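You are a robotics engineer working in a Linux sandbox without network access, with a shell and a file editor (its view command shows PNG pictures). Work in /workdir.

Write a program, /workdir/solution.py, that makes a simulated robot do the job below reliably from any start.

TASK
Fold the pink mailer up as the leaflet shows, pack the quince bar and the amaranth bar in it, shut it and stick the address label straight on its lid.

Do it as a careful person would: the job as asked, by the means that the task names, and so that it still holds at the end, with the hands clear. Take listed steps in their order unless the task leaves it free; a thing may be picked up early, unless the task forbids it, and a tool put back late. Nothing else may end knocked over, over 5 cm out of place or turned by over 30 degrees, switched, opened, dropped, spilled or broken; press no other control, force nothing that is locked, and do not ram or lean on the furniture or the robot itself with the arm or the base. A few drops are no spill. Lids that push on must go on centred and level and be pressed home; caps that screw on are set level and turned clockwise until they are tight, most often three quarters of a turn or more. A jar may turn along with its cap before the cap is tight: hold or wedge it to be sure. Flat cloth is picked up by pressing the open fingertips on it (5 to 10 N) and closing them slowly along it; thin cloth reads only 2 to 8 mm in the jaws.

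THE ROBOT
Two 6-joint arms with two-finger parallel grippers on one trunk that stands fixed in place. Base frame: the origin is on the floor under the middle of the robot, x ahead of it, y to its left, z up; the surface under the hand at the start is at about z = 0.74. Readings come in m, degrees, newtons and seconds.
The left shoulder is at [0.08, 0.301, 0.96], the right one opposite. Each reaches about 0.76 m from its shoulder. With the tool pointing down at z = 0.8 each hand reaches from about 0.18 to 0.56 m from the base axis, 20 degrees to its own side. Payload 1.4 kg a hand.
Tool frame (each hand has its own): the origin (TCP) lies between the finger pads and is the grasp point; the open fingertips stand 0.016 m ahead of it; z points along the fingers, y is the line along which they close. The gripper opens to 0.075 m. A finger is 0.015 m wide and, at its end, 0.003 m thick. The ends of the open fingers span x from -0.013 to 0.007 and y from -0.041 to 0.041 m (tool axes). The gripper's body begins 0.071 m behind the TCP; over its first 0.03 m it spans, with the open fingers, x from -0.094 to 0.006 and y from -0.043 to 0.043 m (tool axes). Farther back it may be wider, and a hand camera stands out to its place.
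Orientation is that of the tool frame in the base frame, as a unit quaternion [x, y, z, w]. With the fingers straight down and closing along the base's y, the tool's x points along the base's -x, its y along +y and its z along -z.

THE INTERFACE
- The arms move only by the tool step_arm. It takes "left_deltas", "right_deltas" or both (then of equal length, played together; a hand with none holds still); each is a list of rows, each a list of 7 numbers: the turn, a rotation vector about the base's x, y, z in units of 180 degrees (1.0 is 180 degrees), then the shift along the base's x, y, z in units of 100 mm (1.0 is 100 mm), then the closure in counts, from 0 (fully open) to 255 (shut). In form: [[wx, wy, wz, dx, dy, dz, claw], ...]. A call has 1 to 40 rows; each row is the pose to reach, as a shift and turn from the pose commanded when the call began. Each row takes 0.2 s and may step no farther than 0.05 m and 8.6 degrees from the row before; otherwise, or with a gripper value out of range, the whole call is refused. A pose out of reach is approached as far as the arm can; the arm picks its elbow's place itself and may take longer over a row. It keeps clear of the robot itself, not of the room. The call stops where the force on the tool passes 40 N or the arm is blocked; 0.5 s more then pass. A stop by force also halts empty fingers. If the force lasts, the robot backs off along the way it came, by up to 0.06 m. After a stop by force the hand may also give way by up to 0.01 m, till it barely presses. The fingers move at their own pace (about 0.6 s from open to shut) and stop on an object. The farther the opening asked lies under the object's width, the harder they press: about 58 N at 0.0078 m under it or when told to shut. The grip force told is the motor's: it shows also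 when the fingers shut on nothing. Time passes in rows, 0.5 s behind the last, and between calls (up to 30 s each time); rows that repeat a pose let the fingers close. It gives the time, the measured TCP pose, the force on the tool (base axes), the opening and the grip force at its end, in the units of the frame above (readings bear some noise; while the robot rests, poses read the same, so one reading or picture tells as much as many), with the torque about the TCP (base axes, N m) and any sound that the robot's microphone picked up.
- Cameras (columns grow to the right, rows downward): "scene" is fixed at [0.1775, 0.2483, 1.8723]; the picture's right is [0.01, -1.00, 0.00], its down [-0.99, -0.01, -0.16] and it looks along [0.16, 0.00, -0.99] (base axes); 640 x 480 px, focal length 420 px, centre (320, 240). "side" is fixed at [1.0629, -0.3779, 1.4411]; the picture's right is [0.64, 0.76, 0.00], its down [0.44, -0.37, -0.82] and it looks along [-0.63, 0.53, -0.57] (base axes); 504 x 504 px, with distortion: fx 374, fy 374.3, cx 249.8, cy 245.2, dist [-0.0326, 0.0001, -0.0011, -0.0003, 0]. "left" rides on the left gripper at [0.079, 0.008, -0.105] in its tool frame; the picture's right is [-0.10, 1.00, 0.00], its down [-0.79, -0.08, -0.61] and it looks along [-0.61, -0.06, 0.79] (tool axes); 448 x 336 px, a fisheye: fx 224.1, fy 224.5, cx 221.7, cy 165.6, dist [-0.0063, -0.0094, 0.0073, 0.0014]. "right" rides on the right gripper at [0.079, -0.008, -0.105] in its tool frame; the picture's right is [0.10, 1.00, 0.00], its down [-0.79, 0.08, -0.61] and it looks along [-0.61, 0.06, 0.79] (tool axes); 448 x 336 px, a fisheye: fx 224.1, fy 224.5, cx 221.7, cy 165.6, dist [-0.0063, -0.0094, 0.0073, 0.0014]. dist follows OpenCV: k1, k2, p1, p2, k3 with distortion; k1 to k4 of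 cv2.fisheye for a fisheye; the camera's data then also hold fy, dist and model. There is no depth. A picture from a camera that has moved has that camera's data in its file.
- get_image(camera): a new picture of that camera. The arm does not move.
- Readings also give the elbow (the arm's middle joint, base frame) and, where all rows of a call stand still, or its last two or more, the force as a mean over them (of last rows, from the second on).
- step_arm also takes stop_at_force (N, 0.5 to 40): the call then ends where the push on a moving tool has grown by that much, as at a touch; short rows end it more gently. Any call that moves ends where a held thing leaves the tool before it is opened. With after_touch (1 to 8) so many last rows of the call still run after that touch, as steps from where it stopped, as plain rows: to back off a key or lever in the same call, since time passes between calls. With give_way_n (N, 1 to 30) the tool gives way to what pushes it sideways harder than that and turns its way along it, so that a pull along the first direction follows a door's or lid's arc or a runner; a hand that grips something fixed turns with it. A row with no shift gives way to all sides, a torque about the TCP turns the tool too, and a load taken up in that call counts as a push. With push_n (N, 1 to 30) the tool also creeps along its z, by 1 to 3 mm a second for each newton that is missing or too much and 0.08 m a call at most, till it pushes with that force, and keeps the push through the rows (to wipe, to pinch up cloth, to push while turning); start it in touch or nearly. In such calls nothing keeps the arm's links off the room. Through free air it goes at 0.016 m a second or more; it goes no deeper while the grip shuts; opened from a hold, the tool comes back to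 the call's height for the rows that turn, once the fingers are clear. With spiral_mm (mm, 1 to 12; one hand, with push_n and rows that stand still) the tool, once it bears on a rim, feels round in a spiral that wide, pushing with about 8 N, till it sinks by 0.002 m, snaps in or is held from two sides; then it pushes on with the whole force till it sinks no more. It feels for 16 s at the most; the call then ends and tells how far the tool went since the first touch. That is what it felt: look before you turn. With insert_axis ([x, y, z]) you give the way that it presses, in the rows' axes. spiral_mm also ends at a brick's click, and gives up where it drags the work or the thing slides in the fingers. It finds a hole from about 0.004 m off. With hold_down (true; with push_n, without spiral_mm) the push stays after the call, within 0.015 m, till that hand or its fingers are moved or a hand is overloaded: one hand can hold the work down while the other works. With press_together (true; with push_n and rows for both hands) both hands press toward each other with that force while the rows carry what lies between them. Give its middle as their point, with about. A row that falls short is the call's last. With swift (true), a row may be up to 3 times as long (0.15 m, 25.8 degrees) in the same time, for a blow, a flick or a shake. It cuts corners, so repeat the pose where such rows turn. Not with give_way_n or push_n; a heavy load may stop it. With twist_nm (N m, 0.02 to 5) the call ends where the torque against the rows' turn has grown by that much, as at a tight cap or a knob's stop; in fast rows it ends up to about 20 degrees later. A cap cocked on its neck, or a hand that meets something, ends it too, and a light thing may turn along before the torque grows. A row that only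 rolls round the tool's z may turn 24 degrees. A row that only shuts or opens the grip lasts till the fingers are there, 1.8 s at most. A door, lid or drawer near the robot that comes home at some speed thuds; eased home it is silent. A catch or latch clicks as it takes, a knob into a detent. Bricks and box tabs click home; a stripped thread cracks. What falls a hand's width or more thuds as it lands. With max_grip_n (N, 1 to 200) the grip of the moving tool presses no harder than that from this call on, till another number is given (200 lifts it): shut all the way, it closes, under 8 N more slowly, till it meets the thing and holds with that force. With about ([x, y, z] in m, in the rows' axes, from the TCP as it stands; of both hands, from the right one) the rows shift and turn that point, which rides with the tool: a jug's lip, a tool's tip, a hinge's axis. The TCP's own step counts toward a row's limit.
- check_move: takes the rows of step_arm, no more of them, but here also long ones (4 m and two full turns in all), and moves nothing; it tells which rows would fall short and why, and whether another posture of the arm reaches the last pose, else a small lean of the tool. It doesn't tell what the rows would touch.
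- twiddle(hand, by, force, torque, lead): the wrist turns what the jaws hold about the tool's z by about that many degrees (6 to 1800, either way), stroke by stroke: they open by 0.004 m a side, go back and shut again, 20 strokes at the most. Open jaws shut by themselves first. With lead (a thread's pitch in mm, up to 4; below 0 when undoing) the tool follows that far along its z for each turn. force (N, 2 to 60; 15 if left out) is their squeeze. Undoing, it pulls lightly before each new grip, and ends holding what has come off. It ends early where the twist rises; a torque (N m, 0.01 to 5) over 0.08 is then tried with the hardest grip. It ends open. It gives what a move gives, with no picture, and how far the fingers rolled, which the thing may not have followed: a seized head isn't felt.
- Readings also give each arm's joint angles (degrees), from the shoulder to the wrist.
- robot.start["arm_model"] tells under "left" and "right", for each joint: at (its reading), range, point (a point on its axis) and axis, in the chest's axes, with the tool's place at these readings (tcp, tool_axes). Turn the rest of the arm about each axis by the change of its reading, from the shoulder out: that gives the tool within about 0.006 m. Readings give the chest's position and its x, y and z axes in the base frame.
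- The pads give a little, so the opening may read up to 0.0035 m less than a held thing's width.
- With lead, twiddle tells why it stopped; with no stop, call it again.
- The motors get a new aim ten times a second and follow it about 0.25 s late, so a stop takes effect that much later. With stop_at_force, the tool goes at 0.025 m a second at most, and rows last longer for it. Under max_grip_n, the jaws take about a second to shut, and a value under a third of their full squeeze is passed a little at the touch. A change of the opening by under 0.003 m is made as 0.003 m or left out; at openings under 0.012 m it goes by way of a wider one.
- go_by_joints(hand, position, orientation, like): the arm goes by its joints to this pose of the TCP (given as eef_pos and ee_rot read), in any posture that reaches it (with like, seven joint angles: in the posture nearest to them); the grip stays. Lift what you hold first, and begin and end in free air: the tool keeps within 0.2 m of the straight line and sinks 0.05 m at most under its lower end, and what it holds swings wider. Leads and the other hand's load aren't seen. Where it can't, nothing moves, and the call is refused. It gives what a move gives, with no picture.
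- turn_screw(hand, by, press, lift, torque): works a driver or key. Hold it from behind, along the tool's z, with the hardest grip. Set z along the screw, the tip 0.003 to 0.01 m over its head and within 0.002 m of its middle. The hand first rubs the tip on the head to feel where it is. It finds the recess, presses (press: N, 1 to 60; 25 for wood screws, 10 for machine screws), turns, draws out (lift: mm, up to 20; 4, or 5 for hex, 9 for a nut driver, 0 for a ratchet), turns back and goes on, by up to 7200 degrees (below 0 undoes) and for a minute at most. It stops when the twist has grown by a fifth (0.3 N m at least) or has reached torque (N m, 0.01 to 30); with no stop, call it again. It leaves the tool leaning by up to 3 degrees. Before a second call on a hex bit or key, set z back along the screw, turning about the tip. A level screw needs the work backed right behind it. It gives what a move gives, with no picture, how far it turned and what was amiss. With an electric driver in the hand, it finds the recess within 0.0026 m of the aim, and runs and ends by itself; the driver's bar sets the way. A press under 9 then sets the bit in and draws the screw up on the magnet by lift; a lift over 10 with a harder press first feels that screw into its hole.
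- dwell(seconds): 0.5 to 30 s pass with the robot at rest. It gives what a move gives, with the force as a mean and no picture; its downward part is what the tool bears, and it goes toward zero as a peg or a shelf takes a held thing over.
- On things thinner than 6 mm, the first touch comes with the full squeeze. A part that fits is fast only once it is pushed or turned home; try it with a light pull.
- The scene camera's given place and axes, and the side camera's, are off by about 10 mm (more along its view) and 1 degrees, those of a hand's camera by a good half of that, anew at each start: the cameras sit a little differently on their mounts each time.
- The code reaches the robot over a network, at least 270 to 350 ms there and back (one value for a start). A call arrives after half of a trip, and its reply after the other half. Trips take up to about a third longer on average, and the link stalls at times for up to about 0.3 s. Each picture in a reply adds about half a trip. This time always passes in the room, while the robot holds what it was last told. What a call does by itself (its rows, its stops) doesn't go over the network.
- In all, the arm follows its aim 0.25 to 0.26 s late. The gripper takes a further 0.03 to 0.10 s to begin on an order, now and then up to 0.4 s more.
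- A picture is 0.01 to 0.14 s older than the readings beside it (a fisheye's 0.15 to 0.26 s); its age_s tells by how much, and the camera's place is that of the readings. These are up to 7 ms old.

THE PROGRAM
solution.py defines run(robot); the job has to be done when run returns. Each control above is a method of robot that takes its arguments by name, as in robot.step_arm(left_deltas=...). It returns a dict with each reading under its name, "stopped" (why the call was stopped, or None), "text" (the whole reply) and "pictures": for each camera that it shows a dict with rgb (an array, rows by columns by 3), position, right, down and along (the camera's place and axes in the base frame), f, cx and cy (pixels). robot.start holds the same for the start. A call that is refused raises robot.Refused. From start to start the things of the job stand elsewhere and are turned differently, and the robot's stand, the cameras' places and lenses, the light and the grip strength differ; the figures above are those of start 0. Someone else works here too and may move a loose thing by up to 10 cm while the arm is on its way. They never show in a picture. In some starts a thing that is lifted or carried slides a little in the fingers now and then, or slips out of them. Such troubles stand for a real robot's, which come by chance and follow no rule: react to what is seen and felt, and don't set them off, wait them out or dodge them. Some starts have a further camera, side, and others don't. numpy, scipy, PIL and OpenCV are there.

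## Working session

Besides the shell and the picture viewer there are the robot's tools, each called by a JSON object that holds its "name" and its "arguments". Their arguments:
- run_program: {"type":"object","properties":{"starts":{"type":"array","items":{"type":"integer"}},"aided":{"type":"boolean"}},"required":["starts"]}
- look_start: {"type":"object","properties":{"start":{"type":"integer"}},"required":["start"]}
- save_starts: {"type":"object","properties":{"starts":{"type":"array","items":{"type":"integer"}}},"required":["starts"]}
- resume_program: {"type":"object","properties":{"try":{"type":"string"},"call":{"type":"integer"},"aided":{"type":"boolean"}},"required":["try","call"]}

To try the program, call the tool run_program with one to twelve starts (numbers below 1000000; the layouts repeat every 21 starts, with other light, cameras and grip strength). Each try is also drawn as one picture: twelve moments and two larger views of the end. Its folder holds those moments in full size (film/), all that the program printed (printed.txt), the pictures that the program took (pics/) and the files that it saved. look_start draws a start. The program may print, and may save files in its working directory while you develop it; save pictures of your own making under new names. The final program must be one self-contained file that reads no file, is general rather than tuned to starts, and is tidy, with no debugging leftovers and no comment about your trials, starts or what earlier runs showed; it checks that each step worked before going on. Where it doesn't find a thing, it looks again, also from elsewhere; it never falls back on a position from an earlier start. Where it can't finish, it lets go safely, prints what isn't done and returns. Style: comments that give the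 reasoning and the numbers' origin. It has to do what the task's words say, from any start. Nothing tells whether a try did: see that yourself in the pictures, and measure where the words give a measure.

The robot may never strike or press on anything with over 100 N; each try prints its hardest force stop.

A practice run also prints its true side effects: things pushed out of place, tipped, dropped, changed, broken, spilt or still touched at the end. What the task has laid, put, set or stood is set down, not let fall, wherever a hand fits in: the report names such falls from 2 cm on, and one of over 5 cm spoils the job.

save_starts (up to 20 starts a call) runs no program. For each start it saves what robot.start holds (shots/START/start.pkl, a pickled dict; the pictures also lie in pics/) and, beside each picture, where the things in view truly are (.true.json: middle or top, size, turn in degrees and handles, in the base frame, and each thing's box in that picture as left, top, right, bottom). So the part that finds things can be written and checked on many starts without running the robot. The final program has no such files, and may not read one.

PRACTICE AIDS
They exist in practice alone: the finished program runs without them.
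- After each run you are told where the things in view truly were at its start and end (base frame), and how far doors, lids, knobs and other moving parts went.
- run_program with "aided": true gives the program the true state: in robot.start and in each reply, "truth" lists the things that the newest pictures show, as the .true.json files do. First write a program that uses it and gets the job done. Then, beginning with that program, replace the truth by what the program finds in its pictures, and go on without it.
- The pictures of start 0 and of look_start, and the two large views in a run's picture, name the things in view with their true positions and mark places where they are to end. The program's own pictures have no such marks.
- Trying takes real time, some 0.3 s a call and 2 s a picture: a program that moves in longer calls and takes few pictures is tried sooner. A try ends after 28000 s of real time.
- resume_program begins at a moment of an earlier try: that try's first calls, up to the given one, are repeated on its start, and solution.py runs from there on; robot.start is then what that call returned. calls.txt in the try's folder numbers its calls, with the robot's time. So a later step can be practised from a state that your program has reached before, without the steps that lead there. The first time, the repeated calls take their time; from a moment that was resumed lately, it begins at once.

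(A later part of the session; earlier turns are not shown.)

```bash
cd /workdir && cat src/f_fold.py src/g_finish.py
```

```text
    # ------------------------------------------------------------------ ways of touching the mailer

    def pad(self, x, y, z, axes, push=None):
        """With the jaws 60 mm apart, the lower finger's pad at (x, y) and its end z over the table.

        The pads grip card far better than the fingers' backs do, so a pad can lift a flap by its edge.
        """
        to_pad = -np.sign(axes[2, 1]) * axes[:, 1] * 0.03
        return Aim(self.at(x, y, z) + Z * (lowest(axes, 60) + to_pad[2]) - to_pad, axes, 60, push)

    def straddling(self, side, outward, back=30):
        """Tool axes with the jaws across a side wall, leaning back from the lid and out from the box."""
        return rotation(self.along(0, side) * outward) @ self.tilted(90, back, 270)

    def pin(self, hand, x, y, z=3):
        """Holds the mailer down with the shut fingertips: it is so light that it would slide or tip."""
        self.go(hand, self.to(x, y, z), Aim(push=-17 * Z), speed=0.03)

    def against_wall(self, wall, x, radius, angles, force=4, axes=None, off=4.5):
        """Waypoints on the outside of the front or back wall as it turns through these angles."""
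        out = 1 if wall == 'back' else -1
        return [self.to(x, out * (51.5 + radius * c + off * s), 1.5 + radius * s - off * c, axes,
                        push=self.along(0, -out * s, c) * force) for c, s in map(cos_sin, angles)]

    def overfold(self, hand, wall, x, radius):
        """Presses a wall on to about 150 degrees, where its ears meet the side flaps, and lets it set."""
        for angle, force in ((150, 8), (152, 12), (152, 16)):
            self.go(hand, *self.against_wall(wall, x, radius, [angle], force), speed=0.04)
            _, y, z = self.on_box(self.tip(hand))
            out = (y if wall == 'back' else -y) - 51.5
            if np.degrees(np.arctan2(z - 1.5, out) + np.arcsin(4.5 / np.hypot(out, z - 1.5))) > 151:
                break
        self.wait(7)

    def round_lid(self):
        """The left hand's way from its side to the open box, over the wing if the lid stands between."""
        axes = self.tilted(0, 12, 180)
        way = [self.to(-150, 110, 200, axes), self.to(-140, -25, 195, axes)]
        return way if self.box['yaw'] > -65 else [self.to(-170, -30, 170, axes)]

    def pinch(self, hand, aim, thickness, push=ZERO):
        """Comes down over a wall with the jaws open and shuts them on it."""
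        self.go(hand, aim, SHUT, STILL, Aim(push=push), speed=0.08)
        if abs(self.width(hand) - thickness) > 0.35 * thickness + 0.8:
            raise Trouble('the jaws have not closed on the wall')

    def carry(self, station):
        """Takes the open mailer by its front wall to a station, with a new grip where the wrist runs out."""
        station = self.on_table(station)
        for _ in range(5):
            if not self.off_station(station):
                return
            start = self.place()
            places = np.linspace(start, (*station[:2], start[2] + wrap(station[2] - start[2])), 16)
            options = []
            # The right hand has the first choice, as the standing lid is not in its way.
            for hand, tilt, camera in itertools.product((RIGHT, LEFT), (10, -10, 25, -25, 40), (0, 180)):
                # Leaning back by 3 degrees keeps the wrist off the tuck flap.
                held = (np.array([0.02 * SIGN[hand], -0.0515, 0.048]),
                        rotation(3 * X) @ lean(90 + 90 * SIGN[hand], tilt, camera))
                way = list(itertools.takewhile(lambda pose: self.reachable(hand, *pose) and self.reachable(
                    hand, pose[0] + 0.07 * Z, pose[1], 4), (compose(standing(*place), held) for place in places)))
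                options.append((len(way) / (1 if hand == RIGHT else 3), hand, way))
            _, hand, way = max(options, key=lambda option: option[0])
            if len(way) < 2:
                raise Trouble('the front wall is out of reach')
            (tip, axes), (last_tip, last_axes) = way[0], way[-1]
            entry = [Aim(tip + self.along(0.03 * SIGN[hand], -0.04, 0.06), axes, 44)]
            if hand == LEFT:
                entry = self.round_lid() + entry
            self.go(hand, *self.swing(hand, entry[0]), *entry[1:], Aim(tip - 0.035 * axes[:, 2]), speed=0.18)
            self.pinch(hand, Aim(tip), 2.5)
            self.go(hand, *(Aim(tip + 0.005 * Z, axes) for tip, axes in way), Aim(last_tip), speed=0.08)
            self.box.update(zip(PLACE, places[len(way) - 1]))
            self.go(hand, Aim(gap=36), STILL, Aim(last_tip - 0.035 * last_axes[:, 2]),
                    Aim(last_tip + self.along(0.03 * SIGN[hand], -0.04, 0.06)),
                    *self.round_lid()[::-1] if hand == LEFT else [], speed=0.12)
            self.park()
            self.look()
        raise Trouble('the mailer does not come to its station')

    # ----------------------------------------------------------------- leaflet 2: front and back wall

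    def start_folds(self):
        """Gets the front and the back wall off the table, so that a finger fits under them.

        Pushed end on by a pad, base and front wall rise as one strut about the back crease. With a
        finger under the raised front wall, pressing the base down again then breaks the front crease.
        """
        for _ in range(3):
            self.look({'base': (0, 17), 'front': (0, 22), 'back': (0, 17)})
            if self.box['front'] > 13 and self.box['back'] > 10:
                return
            pinning, pushing, inward = self.tilted(-75, 25, 180), self.tilted(90, 6, 180), self.along(0, 1)
            rest = CARD + lowest(pinning) * 1000
            self.move({LEFT: self.swing(LEFT, self.to(-25, 75, 100, pinning, 0)) + [self.to(-25, 75, rest + 8)],
                       RIGHT: self.swing(RIGHT, self.pad(-30, -130, 90, pushing)) + [self.pad(-30, -130, 6, pushing)]},
                      speed=0.2)
            self.move({LEFT: [self.to(-25, 75, rest - 1), Aim(push=-17 * Z)],
                       RIGHT: [self.pad(-30, -130, 0, pushing), Aim(push=-9 * Z)]}, speed=0.012)
            # The front edge is 170 mm from the back crease; the pad is aimed 3 mm into it with 10 N.
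            self.move({LEFT: [Aim(push=-17 * Z - 6 * inward)],
                       RIGHT: [self.pad(-30, -115.5, 0, pushing, 3 * inward - 9 * Z), Aim(push=10 * inward - 9 * Z),
                               Aim(push=10 * inward - 2 * Z), STILL]}, speed=0.03)
            # On the way up, the hand leans about the pad's normal to stay within the wrist's range.
            self.go(RIGHT, *(self.pad(-30, 51.5 - 167 * c, 167 * s, rotation(-18 * s * inward) @ pushing,
                                      10 * (inward * c - Z * s))
                             for c, s in map(cos_sin, (1, *range(4, 53, 4)))), speed=0.12)
            self.wait(2)
            self.move({LEFT: [Aim(push=-17 * Z)], RIGHT: [RELAX, self.shifted(RIGHT, -0.035 * inward)]}, speed=0.08)
            self.go(RIGHT, self.to(30, -132, 70), self.to(30, -130, 18, self.tilted(86, 40, 180), 0),
                    self.to(30, -88, 18))
            self.go(LEFT, RELAX, self.shifted(LEFT, 0.08 * Z), self.to(45, 12, 85, self.tilted(-70, 25, 180)))
            self.pin(LEFT, 45, 12)
            self.go(RIGHT, *self.against_wall('front', 30, 50, span(25, 48)), speed=0.08)
            self.go(RIGHT, *self.against_wall('front', 30, 50, span(48, 20), 0), self.to(30, -128, 20),
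                    self.to(30, -135, 110), speed=0.12)
            self.go(LEFT, RELAX, self.to(30, 30, 110), self.to(10, 150, 160), speed=0.15)
            self.park()
        raise Trouble('the walls do not come off the table')

    def raise_back(self):
        """Works a finger under the lid's far end and in toward the back crease, and folds that over."""
        for _ in range(3):
            self.look({'base': (0, 17), 'front': (22,), 'back': (17, 45, 80)})
            if self.box['back'] > 62:
                return
            self.move({RIGHT: self.swing(RIGHT, self.to(-40, -110, 135, self.tilted(80, 47, 170), 0))
                       + [self.to(-40, -62, 95), self.to(-40, -36, 14)],
                       LEFT: self.swing(LEFT, self.to(0, 320, 140, self.tilted(-55, 62, 205), 0))
                       + [self.to(0, 300, 28, self.tilted(-68, 66, 195))]}, speed=0.18)
            self.pin(RIGHT, -40, -32, 5)
            self.go(LEFT, self.to(0, 250, 28), *(
                self.against_wall('back', 0, radius, [angle], 200 / radius)[0]
                for angle, radius in ((20, 205), (28, 195), (40, 160), (52, 135), (58, 95), (64, 52))))
            # The hand rears up as the lid comes over, to keep its body off the card.
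            steeper = self.tilted(-76, 55, 192)
            self.go(LEFT, *self.against_wall('back', 0, 52, span(68, 85)),
                    *self.against_wall('back', 0, 52, [92], axes=steeper),
                    *self.against_wall('back', 0, 52, [100, *span(108, 135)], axes=self.tilted(-85, 42, 190)),
                    speed=0.08)
            self.overfold(LEFT, 'back', 0, 52)
            self.go(LEFT, *self.against_wall('back', 0, 52, span(135, 100), 0),
                    *self.against_wall('back', 0, 52, [80], 0, steeper), self.to(10, 130, 45), self.to(10, 160, 80))
            self.move({LEFT: [self.to(-20, 230, 150)],
                       RIGHT: [RELAX, self.to(-40, -45, 50), self.to(-20, -130, 120)]}, speed=0.15)
            self.park()
        raise Trouble('the back wall does not stand')

    def raise_front(self):
        for _ in range(3):
            self.look({'front': (22, 50, 80), 'back': (80,)})
            if self.box['front'] > 62:
                return
            # The left hand comes over the standing lid to hold the base next to the back wall.
            over = [self.to(-80, 140, 255, self.tilted(-35, 30, 160), 0), self.to(-45, 5, 255),
                    self.to(-28, 0, 130, self.tilted(-40, 6, 180))]
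            self.move({LEFT: self.swing(LEFT, over[0]) + over[1:] + [self.to(-28, 22, 14)],
                       RIGHT: self.swing(RIGHT, self.to(40, -130, 100, self.tilted(88, 41, 175), 0))
                       + [self.to(40, -127, 14)]}, speed=0.16)
            self.pin(LEFT, -28, 24)
            self.go(RIGHT, self.to(35, -100, 14), *self.against_wall('front', 35, 48, span(25, 133)), speed=0.08)
            self.overfold(RIGHT, 'front', 35, 48)
            self.go(RIGHT, *self.against_wall('front', 35, 48, span(133, 70), 0), self.to(35, -110, 50),
                    self.to(35, -130, 120))
            self.go(LEFT, RELAX, self.to(-28, 10, 100), over[2], over[1]._replace(axes=over[0].axes), over[0],
                    speed=0.15)
            self.park()
        raise Trouble('the front wall does not stand')

    # -------------------------------------------------------------------------------- leaflet 3: ears

    def turn_in_ears(self, hand):
        """Folds this hand's two ears over and lets them set, while the other hand pins the base."""
        side, other = SIGN[hand], OTHER[hand]

        def against_ear(wall, angle, off=4.5, force=3):
            # Past 100 degrees, the ear's push leans its wall out again, to about 63 degrees.
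            lean_out = self.box[wall] + (63 - self.box[wall]) * np.clip(angle / 40 - 2.5, 0, 1)
            ear = f'{hand} {wall} ear'
            origin, axes = panel_poses({**self.box, ear: angle, wall: lean_out})[ear]
            azimuth = 180 - 30 * np.clip(angle / 110, 0, 1)
            return Aim(origin + axes @ (side * 121, 72 if wall == 'back' else -72, -off) / 1000,
                       self.tilted(azimuth, 48, azimuth + 90, side), push=axes[:, 2] * force)

        def backed(aim, distance):
            return Aim(aim.tip - distance * aim.axes[:, 2], aim.axes)

        self.move({other: self.swing(other, self.to(-55 * side, -50, 130, self.straddling(-side, 8, 20), 0))
                   + [self.to(-38 * side, -14, 14)],
                   hand: self.swing(hand, self.to(170 * side, -92, 100, self.tilted(180, 48, 270, side), 0))},
                  speed=0.2)
        self.pin(other, -36 * side, -12)
        for wall, farthest in (('front', 140), ('back', 154)):
            start, end = against_ear(wall, 0, 30, 0), against_ear(wall, 60, 10, 0)
            if wall == 'back':
                self.go(hand, self.to(190 * side, -20, 60), self.to(180 * side, 92, 60, start.axes), speed=0.15)
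            self.go(hand, backed(start, 0.04), start, speed=0.15)
            self.go(hand, *(against_ear(wall, angle) for angle in span(0, farthest, 12)), speed=0.08)
            self.wait(5)
            self.go(hand, *(against_ear(wall, angle, force=0) for angle in span(farthest, 80, 15)),
                    Aim(end.tip), Aim(backed(end, 0.05).tip))
            self.box.update({f'{hand} {wall} ear': 88, wall: 68})

    def square_back(self, hand):
        """Sets the back wall upright again: leaning over 8 degrees, its ear blocks the side wall."""
        side = SIGN[hand]
        high, flat = self.tilted(180, 48, 270, side), self.tilted(180, 60, 270, side)
        # The finger comes in low, under the wing.
        self.go(hand, self.to(185 * side, 40, 75, high, 0), self.to(165 * side, 84, 40, flat),
                self.to(130 * side, 84, 26), self.to(78 * side, 84, 25), speed=0.15)
        self.go(hand, *self.against_wall('back', 78 * side, 28, (65, 80, 94)), speed=0.05)
        self.go(hand, self.to(78 * side, 72, 25, push=ZERO), self.to(130 * side, 76, 26), self.to(165 * side, 84, 40),
                self.to(185 * side, 40, 85, high), speed=0.15)
        self.box['back'] = 86

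    def square_front(self, hand):
        side = SIGN[hand]
        self.go(hand, self.to(185 * side, -20, 75), self.to(150 * side, -85, 60, self.tilted(176, 48, 268, side)),
                self.to(80 * side, -85, 38), speed=0.15)
        self.go(hand, *self.against_wall('front', 80 * side, 40, (70, 80, 94), 3, off=10), speed=0.05)
        self.go(hand, *self.against_wall('front', 80 * side, 40, [70], 0, off=10), self.to(80 * side, -85, 38),
                self.to(170 * side, -85, 75), speed=0.15)
        self.box['front'] = 86

    def fold_ears(self):
        self.look({'front': (78,), 'back': (78,)})
        self.carry(FOR_SIDES)
        self.turn_in_ears(RIGHT)
        self.go(LEFT, RELAX, self.to(-55, -50, 130), speed=0.15)
        self.turn_in_ears(LEFT)
        self.square_back(LEFT)
        self.square_front(LEFT)
        self.move({LEFT: [self.to(-190, -70, 130)],
                   RIGHT: [RELAX, self.to(55, -50, 130), self.to(190, -50, 140)]}, speed=0.15)
        self.park()

    # ------------------------------------------------------------------- leaflet 4 and 5: side walls

    def lift_side_flap(self, hand):
        """Breaks the flap's creases with a pad on its edge, so that its end stays off the table."""
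        side, other = SIGN[hand], OTHER[hand]
        axes = self.straddling(side, 6, 15)

        def edge(x, z, inward=0, down=0):
< truncated lines 246-322 >
...self.to(190 * side, -30, 115), speed=0.12)
                self.square_back(hand)
                self.go(hand, self.to(215 * side, 0, 115), speed=0.12)
            if attempt % 2 == 0:
                self.lift_side_flap(hand)
            self.roll_side(hand)
            if self.seat_side(hand):
                break
        else:
            raise Trouble(f'the tab of the {hand} wall does not click home')
        self.box.update({f'{hand} {name}': 90 for name in ('outer', 'top', 'inner', 'front ear', 'back ear')},
                        front=89, back=89)
        self.go(hand, self.to(130 * side, -40, 130), self.to(190 * side, -35, 140, self.straddling(side, 15, 15)),
                speed=0.15)
        self.go(other, RELAX, Aim(gap=36), STILL, self.to(-38 * side, -54, 85), self.to(-90 * side, -62, 125),
                self.to(-180 * side, -50, 140, self.tilted(0, 20, 180, side)), speed=0.15)
        self.park()

    # ------------------------------------------------------------------------------------- packing

    def pack(self, name):
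        """Lays a bar along the box, in its middle: the wings and the tuck flap need the room around."""
        floor = CARD + sum(BARS[other][0] for other in self.packed)
        self.look({'lid': (0,)})
        self.carry(FOR_PACKING)
        self.take_bar(name, self.set_aside(name, 0.27), True)
        way = self.round_lid() + [self.to(-40, -15, 110), self.to(0, -6, 90), self.to(0, -3, floor + 26)]
        self.go(LEFT, self.shifted(LEFT, 0.1 * Z), *way, speed=0.15)
        self.go(LEFT, self.to(0, -3, floor + 6), speed=0.02)
        # At 54 mm the fingers are just off the bar, and still clear of the walls.
        self.go(LEFT, Aim(gap=54), STILL, *way[:-3:-1], STILL, speed=0.15, max_grip_n=200)
        seen = self.picture(LEFT).find_bar(name, self.at(0, 0), 0.05, floor)
        self.go(LEFT, *way[-3::-1], speed=0.18)
        self.park()
        if seen.score < 0.3:
            raise Trouble(f'the {name} is not in the mailer')
        self.packed.append(name)

    # -------------------------------------------------------------------------- leaflet 6 and 7: lid

    def fold_wing(self, hand):
        """Folds a wing over, with the second finger behind the lid, while the other hand holds the box."""
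        side, other = SIGN[hand], OTHER[hand]
        self.look({'lid': (0,)})
        self.carry(FOR_LID)
        holding, axes = self.straddling(side, 0), self.tilted(180, 60, 0, side)
        grip = self.to(-85 * side, -26, 52, holding)
        above = [self.to(-100 * side, -32, 125, holding, 40), Aim(grip.tip - 0.04 * holding[:, 2])]

        def against_wing(angle):
            radius, (c, s) = np.interp(angle, (110, 150), (42, 50)), cos_sin(angle)
            x, y = 77 + radius * c + 2 * s, 54.5 - radius * s + 3 * c
            gap = max(56 - y, 0)            # the rear finger stays at the lid's back, y = 56
            return self.to(side * x, y + gap / 2, 120, axes, gap)

        self.move({other: self.swing(other, above[0]) + above[1:],
                   hand: self.swing(hand, self.to(185 * side, 20, 135, axes, 0))}, speed=0.2)
        self.pinch(other, grip, 8.6, -5 * Z)
        self.go(hand, self.to(175 * side, 72, 125), self.to(119 * side, 72, 120), speed=0.15)
        for angles in (span(0, 60, 10), span(70, 110, 10), span(118, 154)):
            self.go(hand, *map(against_wing, angles), speed=0.04)
        self.wait(7)
        self.go(hand, *map(against_wing, span(154, 70, 12)), self.to(185 * side, 20, 135), speed=0.08)
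        self.box[f'{hand} wing'] = 88
        self.go(other, RELAX, Aim(gap=40), STILL, *above[::-1], self.to(-200 * side, -50, 140), speed=0.12)
        self.park()

    def shut_lid(self):
        """Creases the lid and its tuck flap, and steers the flap in behind the front wall."""
        def outside(lid, radius, tuck=None, off=4.5):
            """(y, z) just outside the lid or, given its angle, the tuck flap; and the way that folds it."""
            def up(angle):
                return np.array([-cos_sin(angle)[1], cos_sin(angle)[0]])

            hinge, angle = np.array([52, 69.5]), lid
            if tuck is not None:
                hinge, angle = hinge + 99.5 * up(lid), lid + tuck
            return hinge + radius * up(angle) - off * up(angle + 90), up(angle + 90)

        def rolled(angle):
            return rotation(self.along(1, 0) * angle) @ self.tilted(0, 30, 180)

        def on_lid(lid, radius, force):
            point, inward = outside(lid, radius, off=6)
            return self.to(28, *point, self.tilted(0, 50, 270), 0, self.along(0, *inward) * force)

        def on_tuck(lid, tuck, force, off=4.5):
            point, inward = outside(lid, 52, tuck, off)
            return self.to(28, *point, rolled(np.interp(lid + tuck, (60, 150), (10, 35))), 0,
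                           self.along(0, *inward) * force)

        def on_edge(y, z, roll, force):
            return self.to(28, y, z, rolled(roll), 0, self.along(0, force))

        def fingers_at(front, rear, force=0):
            y, z = rear - front
            return self.to(28, *(front + rear) / 2, rolled(np.degrees(np.arctan2(z, y))), np.hypot(y, z),
                           self.along(0, force))

        def on_both(lid, tuck, force, off=1.5, radius=40):
            return fingers_at(outside(lid, radius, tuck, off)[0], outside(lid, 99.5 - radius, off=off)[0], force)

        self.look({'lid': (0, 20, 42)})
        # The right hand holds the box down by its right wall's top, leaning out of the wing's way.
        self.move({LEFT: self.swing(LEFT, self.to(-150, 90, 170, self.tilted(0, 50, 270), 0)) + [self.to(28, 85, 160)],
                   RIGHT: self.swing(RIGHT, self.to(130, -20, 115, self.straddling(1, 32, 25), 0))
                   + [self.to(100, 0, 80), self.to(83.5, 0, 80)]}, speed=0.18)
        self.go(RIGHT, self.to(83, 0, 73), Aim(push=-17 * Z), speed=0.02)
        # Taken to 76 degrees with the wings inside, the lid comes to rest at about 42.
        for angles in (span(0, 40), span(48, 76)):
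            self.go(LEFT, *(on_lid(angle, 80 - angle / 4, 2) for angle in angles), speed=0.06)
            if self.on_box(self.tip(LEFT))[1] - self.on_box(self.aim[LEFT].tip)[1] > 13:
                raise Trouble('a wing catches on the rim')
        self.go(LEFT, *(on_lid(angle, 70, 0) for angle in span(76, 25, 12)), self.to(0, 20, 190),
                on_tuck(42, 0, 0, 40), on_tuck(42, 0, 0, 12), speed=0.12)
        # A push on the tuck flap first shuts the lid, and then folds the flap down outside the front wall.
        self.go(LEFT, *(on_tuck(*step) for step in (
            (42, 0, 0), (60, 3, 1), (75, 8, 1), (86, 16, 1.5), (87, 35, 2), (85, 52, 3))), speed=0.04)
        # Led up and back by its edge, the flap lifts the lid again and folds to about 150 degrees.
        for steps in (((-96, 37, 25, 0), (-96, 19, 22, 0), (-92, 19, 22, 2)), ((-90, 41, 20, 3), (-80, 64, 20, 3)),
                      ((-64, 78, 22, 4), (-44, 81, 25, 5)), ((-26, 79, 30, 6),)):
            self.go(LEFT, *(on_edge(*step) for step in steps), speed=0.04)
        self.wait(6)
        self.go(LEFT, on_edge(-60, 82, 30, 0), on_edge(-95, 85, 30, 0), on_edge(-90, 135, 25, 0),
                on_edge(-45, 175, 10, 0), on_both(42, 80, 0, 17.5, 26), on_both(42, 80, 0, 5.5, 38), speed=0.06)
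        # Pinched over its crease to 108 degrees or more, the flap's edge comes down inside the box.
        for step in ((44, 96, 2), (47, 116, 3), (62, 114, 2)):
            self.go(LEFT, on_both(*step), speed=0.03)
        self.go(LEFT, fingers_at(np.array([-62, 77]), outside(64, 60, off=1.5)[0]),
                fingers_at(np.array([-72, 62]), outside(80, 60, off=1.5)[0]), speed=0.03)
        self.go(LEFT, self.shifted(LEFT, 0.07 * Z), speed=0.05)
        self.move({LEFT: [self.to(0, -28, 135, self.tilted(0, 15, 180), 0)], RIGHT: [RELAX, self.to(130, 0, 115)]})
        self.go(LEFT, self.to(0, -30, 95), self.to(0, -30, LID_TOP), speed=0.03)
        self.go(LEFT, Aim(push=-14 * Z), STILL)
        self.move({LEFT: [self.to(0, -30, 130, push=ZERO), self.to(-110, -30, 170)],
                   RIGHT: [self.to(190, 10, 130, self.tilted(180, 30, 270))]})
        self.park(LEFT)
        # From above, a lid that has sprung up looks much like a shut one; from the side it does not.
        self.box.update(tuck=90)
        self.look({'lid': (90, 70, 50)}, ('scene', RIGHT))
        self.park()
        if self.box['lid'] < 80:
            raise Trouble('the lid does not stay shut')

    # ------------------------------------------------------------------------------ leaflet 8: label

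    @staticmethod
    def label_aim(label, pitch, camera_side, bend, gap, shift=ZERO):
        """The lower finger 12 mm under the label's free end, with that end bent up by `bend` degrees.

        The end stands out 24 mm over the feeder's peel bar, and bends there.
        """
        into = toward(label.yaw)
        axes = lean(label.yaw, 90 - pitch, label.yaw + 90 * camera_side)
        upward = into * cos_sin(pitch)[1] + Z * cos_sin(pitch)[0]
        end = -16 * into + 24 * (Z * cos_sin(bend)[1] - into * cos_sin(bend)[0])
        return Aim(np.array([label.x, label.y, FEEDER_TOP]) + (end + 12 * axes[:, 2] + gap / 2 * upward + shift) / 1000,
                   axes, gap)

    def label_grip(self, label):
        """The side for the camera and the flattest pitch of the fingers that the arm allows."""
        behind = -22 * toward(label.yaw)
        for camera_side, pitch in itertools.product((-1, 1), range(40, 76, 5)):
            if all(self.reachable(RIGHT, *self.label_aim(label, pitch, camera_side, 0, 52, behind + up * Z)[:2], 5)
                   for up in (-6, 30, 70)):
                return pitch, camera_side
        raise Trouble('the label lies out of reach')

    def turn_box(self):
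        """Turns the shut box some 25 degrees to the left, with a push at the front wall's right end."""
        axes = self.tilted(120, 25, 300)
        self.go(RIGHT, *self.swing(RIGHT, self.to(75, -80, 110, axes, 0)), self.to(75, -72, 25), speed=0.2)
        self.go(RIGHT, self.to(77, -50, 25), self.to(86, -8, 25), self.to(95, -30, 25), self.to(110, -50, 110), speed=0.05)
        self.park()
        self.box['yaw'] += 22
        self.look()

    def peel_label(self, label):
        """Takes the label by its free end; gives the side that the hand's camera is on."""
        for _ in range(4):
            pitch, camera_side = self.label_grip(label)
            # Off to the side, the camera sees the whole label past the fingers.
            view = self.label_aim(label, pitch, camera_side, 0, 52, 55 * Z - 22 * toward(label.yaw))
            aside = view._replace(tip=view.tip - 0.035 * view.axes[:, 0])
            self.go(RIGHT, *self.swing(RIGHT, aside if self.reachable(RIGHT, *aside[:2], 2) else view), STILL, speed=0.2)
            seen = self.picture(RIGHT).find_label(label, 0.13, 30)
            if seen.score < 0.6:
                raise Trouble('the label is no longer where it was')
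            settled = np.hypot(seen.x - label.x, seen.y - label.y) < 0.015 and abs(wrap(seen.yaw - label.yaw)) < 5
            label = seen
            if settled:
                break

        def aim(bend, gap, shift=ZERO):
            return self.label_aim(label, pitch, camera_side, bend, gap, shift)

        behind = -22 * toward(label.yaw)
        self.go(RIGHT, aim(0, 52, behind + 45 * Z), aim(0, 52, behind - 6 * Z), speed=0.12)
        self.go(RIGHT, aim(0, 52, -6 * Z), STILL, speed=0.04)
        # The pad lifts the end without sliding on its glue, and stays put while the upper finger closes.
        self.go(RIGHT, *(aim(bend, 52) for bend in span(0, 0.7 * pitch, 12)), STILL,
                *(aim(0.7 * pitch, gap) for gap in (40, 28, 16, 8, 0)), STILL, STILL, speed=0.03)
        back = -0.03 * self.aim[RIGHT].axes[:, 2]
        self.go(RIGHT, self.shifted(RIGHT, back), self.shifted(RIGHT, 1.5 * back + 0.09 * Z), STILL, speed=0.04)
        if self.picture(RIGHT).find_label(label, 0.02, 10).score > 0.75:
            raise Trouble('the label has stayed on the feeder')
        return camera_side

    def stick_label(self):
        """Lays the label across the lid, 17 mm right of its middle as the leaflet shows, and presses it on."""
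        self.find_label()
        self.look()
        if self.label_grip(self.label)[1] > 0 and self.box['yaw'] < -66:
            self.turn_box()                 # with its camera on the left, the wrist cannot roll far enough
        camera_side = self.peel_label(self.label)
        axes = self.tilted(90, 45, 90 + 90 * camera_side)

        def laying(slope, up=0):
            # The far end comes down at y = 40. The free 53 mm then sink flat; 15 mm stay along the fingers.
            c, s = cos_sin(slope)
            return self.to(17, 40 - 53.3 * c - 10.4, LID_TOP + 53.3 * s + 10.4 + up, axes)

        def press(y):
            self.go(LEFT, self.to(17, y, LID_TOP + 15), self.to(17, y, LID_TOP + 5))
            self.go(LEFT, self.to(17, y, LID_TOP), Aim(push=-6 * Z), STILL, speed=0.02)

        self.move({RIGHT: self.swing(RIGHT, laying(45, 45)) + [laying(45, 12), STILL],
                   LEFT: self.swing(LEFT, self.to(-110, 65, 160, self.tilted(-30, 38, 150), 0))}, speed=0.15)
        self.go(RIGHT, *map(laying, span(45, 0)), STILL, speed=0.03)
        # The left hand holds the label down while the right one draws its finger off the glue.
        self.go(LEFT, self.to(7, 32, LID_TOP + 30))
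        press(24)
        self.go(RIGHT, self.shifted(RIGHT, 0.002 * Z, gap=14), STILL, self.shifted(RIGHT, self.along(0, -0.03, 0.001)),
                speed=0.03)
        self.go(RIGHT, self.to(57, -75, 130), self.to(150, -60, 150))
        for y in (0, -18, -32, 34):
            self.go(LEFT, RELAX, self.shifted(LEFT, 0.015 * Z))
            press(y)
        self.go(LEFT, RELAX, self.shifted(LEFT, 0.03 * Z), self.to(-110, 0, 170), speed=0.12)
        self.park()


def run(robot):
    job = Job(robot)
    steps = [('find the blank', job.survey), ('set the bars aside', job.clear_table),
             ('bring the blank within reach', job.bring_blank), ('start the folds', job.start_folds),
             ('raise the back wall', job.raise_back), ('raise the front wall', job.raise_front),
             ('fold the ears', job.fold_ears)]
    steps += [(f'fold the {hand} side wall', partial(job.fold_side, hand)) for hand in HANDS]
    steps += [(f'pack the {name}', partial(job.pack, name)) for name in BARS]
    steps += [(f'fold the {hand} wing', partial(job.fold_wing, hand)) for hand in (RIGHT, LEFT)]
    steps += [('shut the lid', job.shut_lid), ('stick the label on', job.stick_label)]
    for number, (name, step) in enumerate(steps):
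        if not job.attempt(name, step):
            print('Not done: ' + '; '.join(name for name, _ in steps[number:]))
            return
    print('The mailer is folded, packed, shut and labelled.')
```

{"name": "run_program", "arguments": {"starts": [1,6,17], "aided": true}}

```text
start 1: the program ran to its end; ended at 1259 s after 434 calls; force stops 0; side effects: none; picture: runs/081_start1/film.png
truly, at the start (base frame, m): pink mailer middle [0.464, -0.027, 0.741], turned -83.0 degrees; quince bar middle [0.437, 0.374, 0.75], turned -72.0 degrees; pink mailer inside top [0.468, -0.027, 0.743], turned -83.0 degrees; amaranth bar middle [0.633, 0.421, 0.749], turned -158.0 degrees; address label middle [0.471, -0.412, 0.815], turned -58.0 degrees; pink mailer front wall middle [0.379, -0.038, 0.741], turned to 0.0 degrees (shut 90.0, open 0.0); pink mailer left front ear middle [0.367, 0.069, 0.741], turned to -0.0 degrees (shut 90.0, open 0.0); pink mailer right front ear middle [0.393, -0.145, 0.741], turned to -0.0 degrees (shut 90.0, open 0.0); pink mailer left inner wall middle [0.44, 0.167, 0.741], turned to -0.0 degrees (shut 90.0, open 0.0); pink mailer left wall top middle [0.444, 0.131, 0.741], turned to -0.0 degrees (shut 90.0, open 0.0); pink mailer left outer wall middle [0.449, 0.094, 0.741], turned to -0.0 degrees (shut 90.0, open 0.0); pink mailer right outer wall middle [0.479, -0.149, 0.741], turned to -0.0 degrees (shut 90.0, open 0.0); pink mailer right wall top middle [0.483, -0.186, 0.741], turned to -0.0 degrees (shut 90.0, open 0.0); pink mailer left back ear middle [0.534, 0.09, 0.741], turned to 0.0 degrees (shut 90.0, open 0.0); pink mailer right inner wall middle [0.488, -0.222, 0.741], turned to -0.0 degrees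 (shut 90.0, open 0.0); pink mailer back wall middle [0.549, -0.017, 0.741], turned to -0.0 degrees (shut 90.0, open 0.0)
truly, at the end (base frame, m): pink mailer middle [0.425, 0.08, 0.741], turned -94.0 degrees; quince bar middle [0.425, 0.074, 0.753], turned -93.0 degrees; pink mailer inside top [0.429, 0.08, 0.743], turned -94.0 degrees; amaranth bar middle [0.424, 0.076, 0.772], turned 88.0 degrees; address label middle [0.471, -0.412, 0.815], turned -58.0 degrees; label feeder middle [0.508, -0.389, 0.777], turned -58.0 degrees
truly, parts that move: pink mailer front wall turns from 90 (shut) to 0 (open) degrees: 0 at the start, -2.3 to 140.9 on the way, 90.3 at the end; pink mailer left front ear turns from 90 (shut) to 0 (open) degrees: -0 at the start, -12.2 to 165.9 on the way, 89.5 at the end; pink mailer right front ear turns from 90 (shut) to 0 (open) degrees: -0 at the start, -12.2 to 145.6 on the way, 89.5 at the end; pink mailer left inner wall turns from 90 (shut) to 0 (open) degrees: -0 at the start, -1.3 to 112.5 on the way, 90 at the end; pink mailer left wall top turns from 90 (shut) to 0 (open) degrees: -0 at the start, -2 to 94.5 on the way, 89.2 at the end; pink mailer left outer wall turns from 90 (shut) to 0 (open) degrees: -0 at the start, -5.5 to 90.6 on the way, 89.6 at the end; pink mailer right outer wall turns from 90 (shut) to 0 (open) degrees: -0 at the start, -0.1 to 90.4 on the way, 89.6 at the end; pink mailer right wall top turns from 90 (shut) to 0 (open) degrees: -0 at the start, -0 to 99.3 on the way, 94.2 at the end
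Trouble while trying to shut the lid: the lid does not stay shut
Trouble while trying to shut the lid: the lid does not stay shut
Trouble while trying to shut the lid: the lid does not stay shut
Not done: shut the lid; stick the label on

start 6: the program ran to its end; ended at 1181 s after 418 calls; force stops 1, the hardest at 40 N; side effects: none; picture: runs/081_start6/film.png
truly, at the start (base frame, m): pink mailer middle [0.473, 0.004, 0.741], turned -137.0 degrees; quince bar middle [0.385, 0.225, 0.75], turned -33.0 degrees; pink mailer inside top [0.476, 0.001, 0.743], turned -137.0 degrees; amaranth bar middle [0.594, 0.404, 0.749], turned -8.0 degrees; address label middle [0.431, -0.378, 0.815], turned -67.0 degrees; pink mailer right wall top middle [0.357, -0.106, 0.741], turned to -0.0 degrees (shut 90.0, open 0.0); pink mailer right inner wall middle [0.33, -0.131, 0.741], turned to -0.0 degrees (shut 90.0, open 0.0); pink mailer right outer wall middle [0.384, -0.08, 0.741], turned to -0.0 degrees (shut 90.0, open 0.0); pink mailer right front ear middle [0.337, -0.009, 0.741], turned to -0.0 degrees (shut 90.0, open 0.0); pink mailer right back ear middle [0.452, -0.131, 0.741], turned to 0.0 degrees (shut 90.0, open 0.0); pink mailer left front ear middle [0.494, 0.139, 0.741], turned to -0.0 degrees (shut 90.0, open 0.0); pink mailer front wall middle [0.414, 0.066, 0.741], turned to 0.0 degrees (shut 90.0, open 0.0); pink mailer back wall middle [0.532, -0.059, 0.741], turned to -0.0 degrees (shut 90.0, open 0.0); pink mailer right lid wing middle [0.515, -0.189, 0.741], turned to 0.0 degrees (shut 90.0, open 0.0); pink mailer left outer wall middle [0.562, 0.088, 0.741], turned to -0.0 degrees (shut 90.0, open 0.0); pink mailer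 left wall top middle [0.589, 0.114, 0.741], turned to -0.0 degrees (shut 90.0, open 0.0)
truly, at the end (base frame, m): pink mailer middle [0.46, 0.163, 0.741], turned -51.0 degrees; quince bar middle [0.456, 0.157, 0.753], turned -52.0 degrees; pink mailer inside top [0.463, 0.165, 0.743], turned -51.0 degrees; amaranth bar middle [0.457, 0.156, 0.772], turned -53.0 degrees; address label middle [0.457, 0.035, 0.741], turned -103.0 degrees; label feeder middle [0.471, -0.361, 0.777], turned -67.0 degrees; pink mailer left wall top middle [0.406, 0.229, 0.81], turned to 90.2 degrees (shut 90.0, open 0.0); pink mailer left lid wing middle [0.41, 0.221, 0.828], turned to 90.7 degrees (shut 90.0, open 0.0); pink mailer left outer wall middle [0.404, 0.232, 0.776], turned to 89.6 degrees (shut 90.0, open 0.0); pink mailer left back ear middle [0.428, 0.247, 0.774], turned to 89.5 degrees (shut 90.0, open 0.0); pink mailer left inner wall middle [0.409, 0.226, 0.776], turned to 89.2 degrees (shut 90.0, open 0.0); pink mailer left front ear middle [0.384, 0.211, 0.774], turned to 89.6 degrees (shut 90.0, open 0.0)
truly, parts that move: pink mailer right wall top turns from 90 (shut) to 0 (open) degrees: -0 at the start, -0 to 99.1 on the way, 94.7 at the end; pink mailer right inner wall turns from 90 (shut) to 0 (open) degrees: -0 at the start, -0.1 to 112.3 on the way, 84.6 at the end; pink mailer right outer wall turns from 90 (shut) to 0 (open) degrees: -0 at the start, -0.1 to 90.4 on the way, 89.6 at the end; pink mailer right front ear turns from 90 (shut) to 0 (open) degrees: -0 at the start, -5.9 to 151.1 on the way, 89.5 at the end; pink mailer right back ear turns from 90 (shut) to 0 (open) degrees: 0 at the start, -32.9 to 160.8 on the way, 89.5 at the end;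 pink mailer left front ear turns from 90 (shut) to 0 (open) degrees: -0 at the start, -5.9 to 164.3 on the way, 89.6 at the end; pink mailer front wall turns from 90 (shut) to 0 (open) degrees: 0 at the start, -2.3 to 137.9 on the way, 89.4 at the end; pink mailer back wall turns from 90 (shut) to 0 (open) degrees: -0 at the start, -0.1 to 148.3 on the way, 91.1 at the end
Trouble while trying to shut the lid: the lid does not stay shut
Trouble while trying to stick the label on: stopped in row 2 (left hand): the force on the tool passed its limit at 40 N (the readings are from after the stop); the commanded pose is now the measured one
Trouble while trying to stick the label on: the label lies out of reach
Trouble while trying to stick the label on: the label lies out of reach
Not done: stick the label on

start 17: the program ran to its end; ended at 1120 s after 389 calls; force stops 0; side effects: none; picture: runs/081_start17/film.png
truly, at the start (base frame, m): pink mailer middle [0.504, -0.013, 0.741], turned 136.0 degrees; quince bar middle [0.671, 0.196, 0.75], turned 145.0 degrees; pink mailer inside top [0.501, -0.016, 0.743], turned 136.0 degrees; amaranth bar middle [0.598, 0.357, 0.749], turned 78.0 degrees; address label middle [0.459, -0.403, 0.815], turned -80.0 degrees; pink mailer right lid wing middle [0.313, -0.062, 0.741], turned to 0.0 degrees (shut 90.0, open 0.0); pink mailer tuck flap middle [0.33, -0.191, 0.741], turned to -0.0 degrees (shut 90.0, open 0.0); pink mailer lid middle [0.386, -0.134, 0.741], turned to -0.0 degrees (shut 90.0, open 0.0); pink mailer right back ear middle [0.369, 0.002, 0.741], turned to 0.0 degrees (shut 90.0, open 0.0); pink mailer right inner wall middle [0.364, 0.124, 0.741], turned to -0.0 degrees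 (shut 90.0, open 0.0); pink mailer back wall middle [0.444, -0.074, 0.741], turned to -0.0 degrees (shut 90.0, open 0.0); pink mailer right wall top middle [0.39, 0.099, 0.741], turned to -0.0 degrees (shut 90.0, open 0.0); pink mailer right outer wall middle [0.417, 0.073, 0.741], turned to -0.0 degrees (shut 90.0, open 0.0); pink mailer left lid wing middle [0.459, -0.205, 0.741], turned to 0.0 degrees (shut 90.0, open 0.0); pink mailer right front ear middle [0.486, 0.122, 0.741], turned to -0.0 degrees (shut 90.0, open 0.0); pink mailer left back ear middle [0.522, -0.148, 0.741], turned to 0.0 degrees (shut 90.0, open 0.0)
truly, at the end (base frame, m): pink mailer middle [0.453, 0.084, 0.741], turned -62.0 degrees; quince bar middle [0.449, 0.08, 0.753], turned 117.0 degrees; pink mailer inside top [0.456, 0.085, 0.743], turned -62.0 degrees; amaranth bar middle [0.45, 0.079, 0.772], turned 118.0 degrees; address label middle [0.46, 0.064, 0.809], turned -64.0 degrees; label feeder middle [0.501, -0.395, 0.777], turned -80.0 degrees
truly, parts that move: pink mailer right lid wing turns from 90 (shut) to 0 (open) degrees: 0 at the start, 0 to 152.9 on the way, 89.1 at the end; pink mailer tuck flap turns from 90 (shut) to 0 (open) degrees: -0 at the start, -0 to 125.7 on the way, 88.1 at the end; pink mailer lid turns from 90 (shut) to 0 (open) degrees: -0 at the start, -5.8 to 91.5 on the way, 91.5 at the end; pink mailer right back ear turns from 90 (shut) to 0 (open) degrees: 0 at the start, -27.9 to 164 on the way, 89.5 at the end; pink mailer right inner wall turns from 90 (shut) to 0 (open) degrees: -0 at the start, -0 to 112.2 on the way, 85.9 at the end; pink mailer back wall turns from 90 (shut) to 0 (open) degrees: -0 at the start, -0 to 147.1 on the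 way, 91.1 at the end; pink mailer right wall top turns from 90 (shut) to 0 (open) degrees: -0 at the start, -0 to 98.6 on the way, 93.5 at the end; pink mailer right outer wall turns from 90 (shut) to 0 (open) degrees: -0 at the start, -0.1 to 90.4 on the way, 89.6 at the end
The mailer is folded, packed, shut and labelled.
```

```bash
cd /workdir && cat lg.sh; ./lg.sh 081 1 "== fold the right wing" 170 | head -130
```

```text
#!/bin/sh
# lg.sh run start [from-pattern] [width]
f=$(ls -d /workdir/runs/$1_start$2)/dev.log
sed -n "/${3:-==}/,\$p" $f | grep -v "^[0-9]* [0-9]*s \(calibrate\|park\|search\|look\)[^=]*$" | cut -c1-${4:-190}
== fold the right wing (call 306)
   look {'x': 406, 'y': 82, 'yaw': -38, 'lid': 0} true (412, 80, -38) {'lid': -4}
308 881s carry:1196<fold_wing R[184,-181,134]w44f6 
309 884s carry:1196<fold_wing R[26,-54,80]w44f6 
310 887s pinch:1168<carry R[19,-55,48]w3f3 box=(410,79,-38,'tilt1') quince=(414,75,754,-37,'tilt1') amaranth=(413,74,773,142,'tilt1')
311 892s carry:1198<fold_wing R[-19,-69,48]w3f4 box=(406,66,-81) quince=(406,61,753,-80) amaranth=(405,62,772,99)
312 894s carry:1200<fold_wing R[52,-93,111]w35f8 
   look {'x': 382, 'y': 64, 'yaw': -77} true (406, 67, -81) {}
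315 908s carry:1196<fold_wing R[25,-54,84]w44f7 
316 912s pinch:1168<carry R[20,-52,50]w3f4 box=(391,67,-77,'tilt1') quince=(392,62,754,-75,'tilt1') amaranth=(389,63,773,105,'tilt1')
317 916s carry:1198<fold_wing R[17,-38,49]w3f5 box=(404,72,-81,'tilt1') quince=(404,66,754,-79,'tilt1') amaranth=(402,67,773,101,'tilt1')
318 918s carry:1200<fold_wing R[50,-93,107]w35f4 box=(403,72,-81) quince=(404,66,753,-79) amaranth=(402,67,772,101)
   look {'x': 400, 'y': 74, 'yaw': -80} true (403, 72, -81) {}
321 932s fold_wing:1502 L[-85,-43,84]w40f1 R[186,17,137]w0f1 
322 935s pinch:1168<fold_wing L[-85,-27,50]w9f4 LI=88
323 937s fold_wing:1505 R[120,71,121]w0f5 
324 940s fold_wing:1507 R[106,46,118]w36f5 box=(401,74,-82) quince=(402,68,753,-80) amaranth=(400,70,772,100) RW=15
325 942s fold_wing:1507 R[68,34,118]w42f7 box=(402,76,-81) quince=(403,70,753,-79) lid=0 RW=106
326 944s fold_wing:1507 R[35,40,119]w26f7 amaranth=(402,71,772,102) RW=153
327 952s fold_wing:1508 
328 956s fold_wing:1509 R[185,19,137]w39f4 RW=91
329 960s fold_wing:1511 L[-199,-50,141]w40f1 LT=91
== fold the left wing (call 330)
   look {'x': 399, 'y': 79, 'yaw': -78, 'lid': 5} true (403, 76, -80) {'lid': -2}
332 973s fold_wing:1502 L[-185,18,136]w0f2 R[86,-48,87]w39f2 
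333 977s pinch:1168<fold_wing R[85,-28,51]w9f9 box=(402,76,-79) quince=(403,70,753,-77) RW=87
334 978s fold_wing:1505 L[-117,71,120]w0f6 
335 981s fold_wing:1507 L[-102,42,118]w36f5 box=(400,77,-78) amaranth=(400,72,772,104) LW=46
336 983s fold_wing:1507 L[-65,32,119]w43f3 box=(401,76,-78,'tilt1') quince=(402,70,754,-77,'tilt1') amaranth=(400,71,773,103,'tilt1') LW=111
337 985s fold_wing:1507 L[-34,40,118]w27f4 box=(401,76,-79) quince=(402,70,753,-77) amaranth=(401,71,772,103) LW=156
338 993s fold_wing:1508 
339 997s fold_wing:1509 L[-184,19,135]w40f2 LW=93
340 1001s fold_wing:1511 R[200,-50,141]w40f3 
== shut the lid (call 341)
   look {'x': 397, 'y': 78, 'yaw': -76, 'lid': 12} true (401, 76, -79) {'lid': -1}
343 1015s shut_lid:1551 L[30,82,161]w0f3 R[85,-2,80]w0f5 
344 1018s shut_lid:1554 R[85,-8,67]w0f18 
345 1020s shut_lid:1557 L[30,13,130]w0f5 back=91 lid=31
346 1022s shut_lid:1557 L[30,-7,94]w0f5 lid=68
347 1028s shut_lid:1560 L[28,-42,190]w0f4 lid=37
348 1034s shut_lid:1563 L[29,-83,48]w0f16 lid=86 tuck=53
349 1036s shut_lid:1568 L[37,-88,29]w0f32 tuck=62
350 1039s shut_lid:1568 L[31,-79,65]w0f4 tuck=48
351 1041s shut_lid:1568 L[32,-31,90]w0f3 lid=80 tuck=30
352 1042s shut_lid:1568 L[33,-10,93]w0f4 lid=74
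353 1049s shut_lid:1569 
354 1055s shut_lid:1570 L[28,-19,125]w65f2 lid=56
355 1056s shut_lid:1574 L[30,-13,115]w56f5 lid=67
356 1057s shut_lid:1574 L[32,-1,112]w45f4 
357 1059s shut_lid:1574 L[33,-11,96]w45f2 lid=83
358 1061s shut_lid:1575 L[32,-28,85]w68f27 lid=88 tuck=26
359 1064s shut_lid:1577 L[27,-39,141]w68f3 lid=57
360 1066s shut_lid:1578 L[-1,-28,136]w0f4 R[131,-1,115]w0f3 lid=53
361 1070s shut_lid:1579 L[0,-33,75]w0f10 lid=87
362 1072s shut_lid:1580 L[-3,-34,71]w0f25 tuck=15
363 1075s shut_lid:1581 L[-109,-29,171]w0f2 R[191,9,130]w0f4 box=(398,77,-80) quince=(400,71,753,-78) amaranth=(399,72,772,102) lid=54 tuck=23
   look {'x': 382, 'y': 77, 'yaw': -77, 'lid': 54} true (398, 77, -80) {'lid': 54}
   TROUBLE the lid does not stay shut [] 1589
   BACK OFF
368 1087s back_off:922 L[-496,-67,210]w12f2 R[565,-320,209]w12f2 
369 1088s back_off:928 L[-496,-67,210]w12f2 
370 1089s back_off:928 R[565,-320,209]w12f2 
371 1090s settle:761<back_off 
372 1091s settle:761<back_off 
   look {'x': 375, 'y': 76, 'yaw': -79, 'lid': 34} true (398, 77, -80) {'lid': 54}
374 1100s shut_lid:1551 L[30,84,160]w0f3 R[84,-1,81]w0f3 
375 1102s shut_lid:1554 R[84,-8,67]w0f22 
376 1105s shut_lid:1557 L[24,4,124]w0f6 
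377 1106s shut_lid:1557 L[26,-9,89]w0f3 lid=78
378 1112s shut_lid:1560 L[27,-40,190]w0f4 lid=54
379 1118s shut_lid:1563 L[23,-84,42]w0f2 
380 1120s shut_lid:1568 L[28,-87,22]w0f2 
381 1122s shut_lid:1568 L[29,-72,67]w0f3 lid=46
382 1124s shut_lid:1568 L[30,-31,90]w0f3 lid=32
383 1126s shut_lid:1568 L[30,-11,91]w0f2 
384 1133s shut_lid:1569 
385 1138s shut_lid:1570 L[28,-25,125]w65f3 back=87 lid=11 tuck=128
386 1140s shut_lid:1574 L[29,-16,114]w56f3 tuck=133
387 1141s shut_lid:1574 L[28,-7,107]w45f2 
388 1143s shut_lid:1574 L[30,-16,91]w45f2 lid=22
389 1145s shut_lid:1575 L[30,-42,70]w68f4 lid=39 tuck=130
390 1148s shut_lid:1577 L[28,-43,138]w68f5 lid=10 tuck=92
391 1150s shut_lid:1578 L[2,-30,135]w0f2 R[128,-2,116]w0f3 amaranth=(399,74,772,102) lid=22 tuck=86
392 1154s shut_lid:1579 L[0,-34,72]w0f1 box=(403,80,-81) quince=(404,74,753,-80) amaranth=(403,76,772,100) lid=45 tuck=106
393 1156s shut_lid:1580 L[-13,-45,60]w0f1 quince=(406,75,753,-80) tuck=98
394 1159s shut_lid:1581 L[-109,-29,171]w0f5 R[191,9,132]w0f2 box=(405,81,-82) amaranth=(405,77,772,100) lid=27 tuck=77
   look {'x': 389, 'y': 80, 'yaw': -79, 'lid': 26} true (405, 81, -82) {'lid': 27}
   TROUBLE the lid does not stay shut [] 1589
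   BACK OFF
399 1171s back_off:922 L[-494,-91,208]w12f1 R[580,-304,208]w12f1 
400 1173s back_off:928 L[-494,-91,208]w12f1 
401 1174s back_off:928 R[580,-304,208]w12f1 
402 1175s settle:761<back_off 
403 1176s settle:761<back_off 
   look {'x': 385, 'y': 81, 'yaw': -81, 'lid': 28} true (405, 81, -82) {'lid': 27}
405 1184s shut_lid:1551 L[28,86,160]w0f2 R[85,1,79]w0f5 
406 1187s shut_lid:1554 R[84,-7,67]w0f21 
407 1189s shut_lid:1557 L[27,7,125]w0f3 back=90 lid=49
408 1191s shut_lid:1557 L[27,-8,91]w0f4 lid=75
409 1197s shut_lid:1560 L[29,-40,190]w0f5 lid=39
410 1202s shut_lid:1563 L[23,-83,43]w0f3 
411 1205s shut_lid:1568 L[28,-87,22]w0f2 
412 1207s shut_lid:1568 L[30,-70,69]w0f4 
413 1209s shut_lid:1568 L[31,-31,90]w0f4 lid=27 tuck=92
414 1210s shut_lid:1568 L[31,-12,90]w0f4 lid=21 tuck=104
415 1217s shut_lid:1569 
416 1223s shut_lid:1570 L[27,-45,129]w65f11 back=85 lid=52 tuck=107
417 1224s shut_lid:1574 L[25,-32,112]w56f6 box=(424,81,-94) quince=(424,75,753,-93) amaranth=(423,76,772,88) lid=59 tuck=113
418 1225s shut_lid:1574 L[25,-24,102]w44f5 lid=62 tuck=124
419 1227s shut_lid:1574 L[28,-20,88]w45f2 lid=55 tuck=132
420 1229s shut_lid:1575 L[27,-42,71]w67f6 back=89 tuck=123
421 1231s shut_lid:1577 L[28,-42,141]w67f3 lid=27 tuck=82
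422 1234s shut_lid:1578 L[0,-28,135]w0f3 R[130,-1,114]w0f2 lid=32
423 1237s shut_lid:1579 L[-2,-32,72]w0f3 lid=57 tuck=96
424 1239s shut_lid:1580 L[-12,-43,61]w0f2 lid=51 tuck=91
425 1242s shut_lid:1581 L[-110,-29,172]w0f5 R[190,9,131]w0f3 lid=28 tuck=78
   look {'x': 413, 'y': 79, 'yaw': -95, 'lid': 43} true (425, 80, -94) {'lid': 28}
   TROUBLE the lid does not stay shut [] 1589
   BACK OFF
430 1254s back_off:922 L[-450,-247,210]w12f2 R[640,-161,211]w12f2 
431 1256s back_off:928 L[-450,-247,210]w12f1 
432 1257s back_off:928 R[640,-161,211]w12f1 
433 1258s settle:761<back_off 
434 1259s settle:761<back_off 
```

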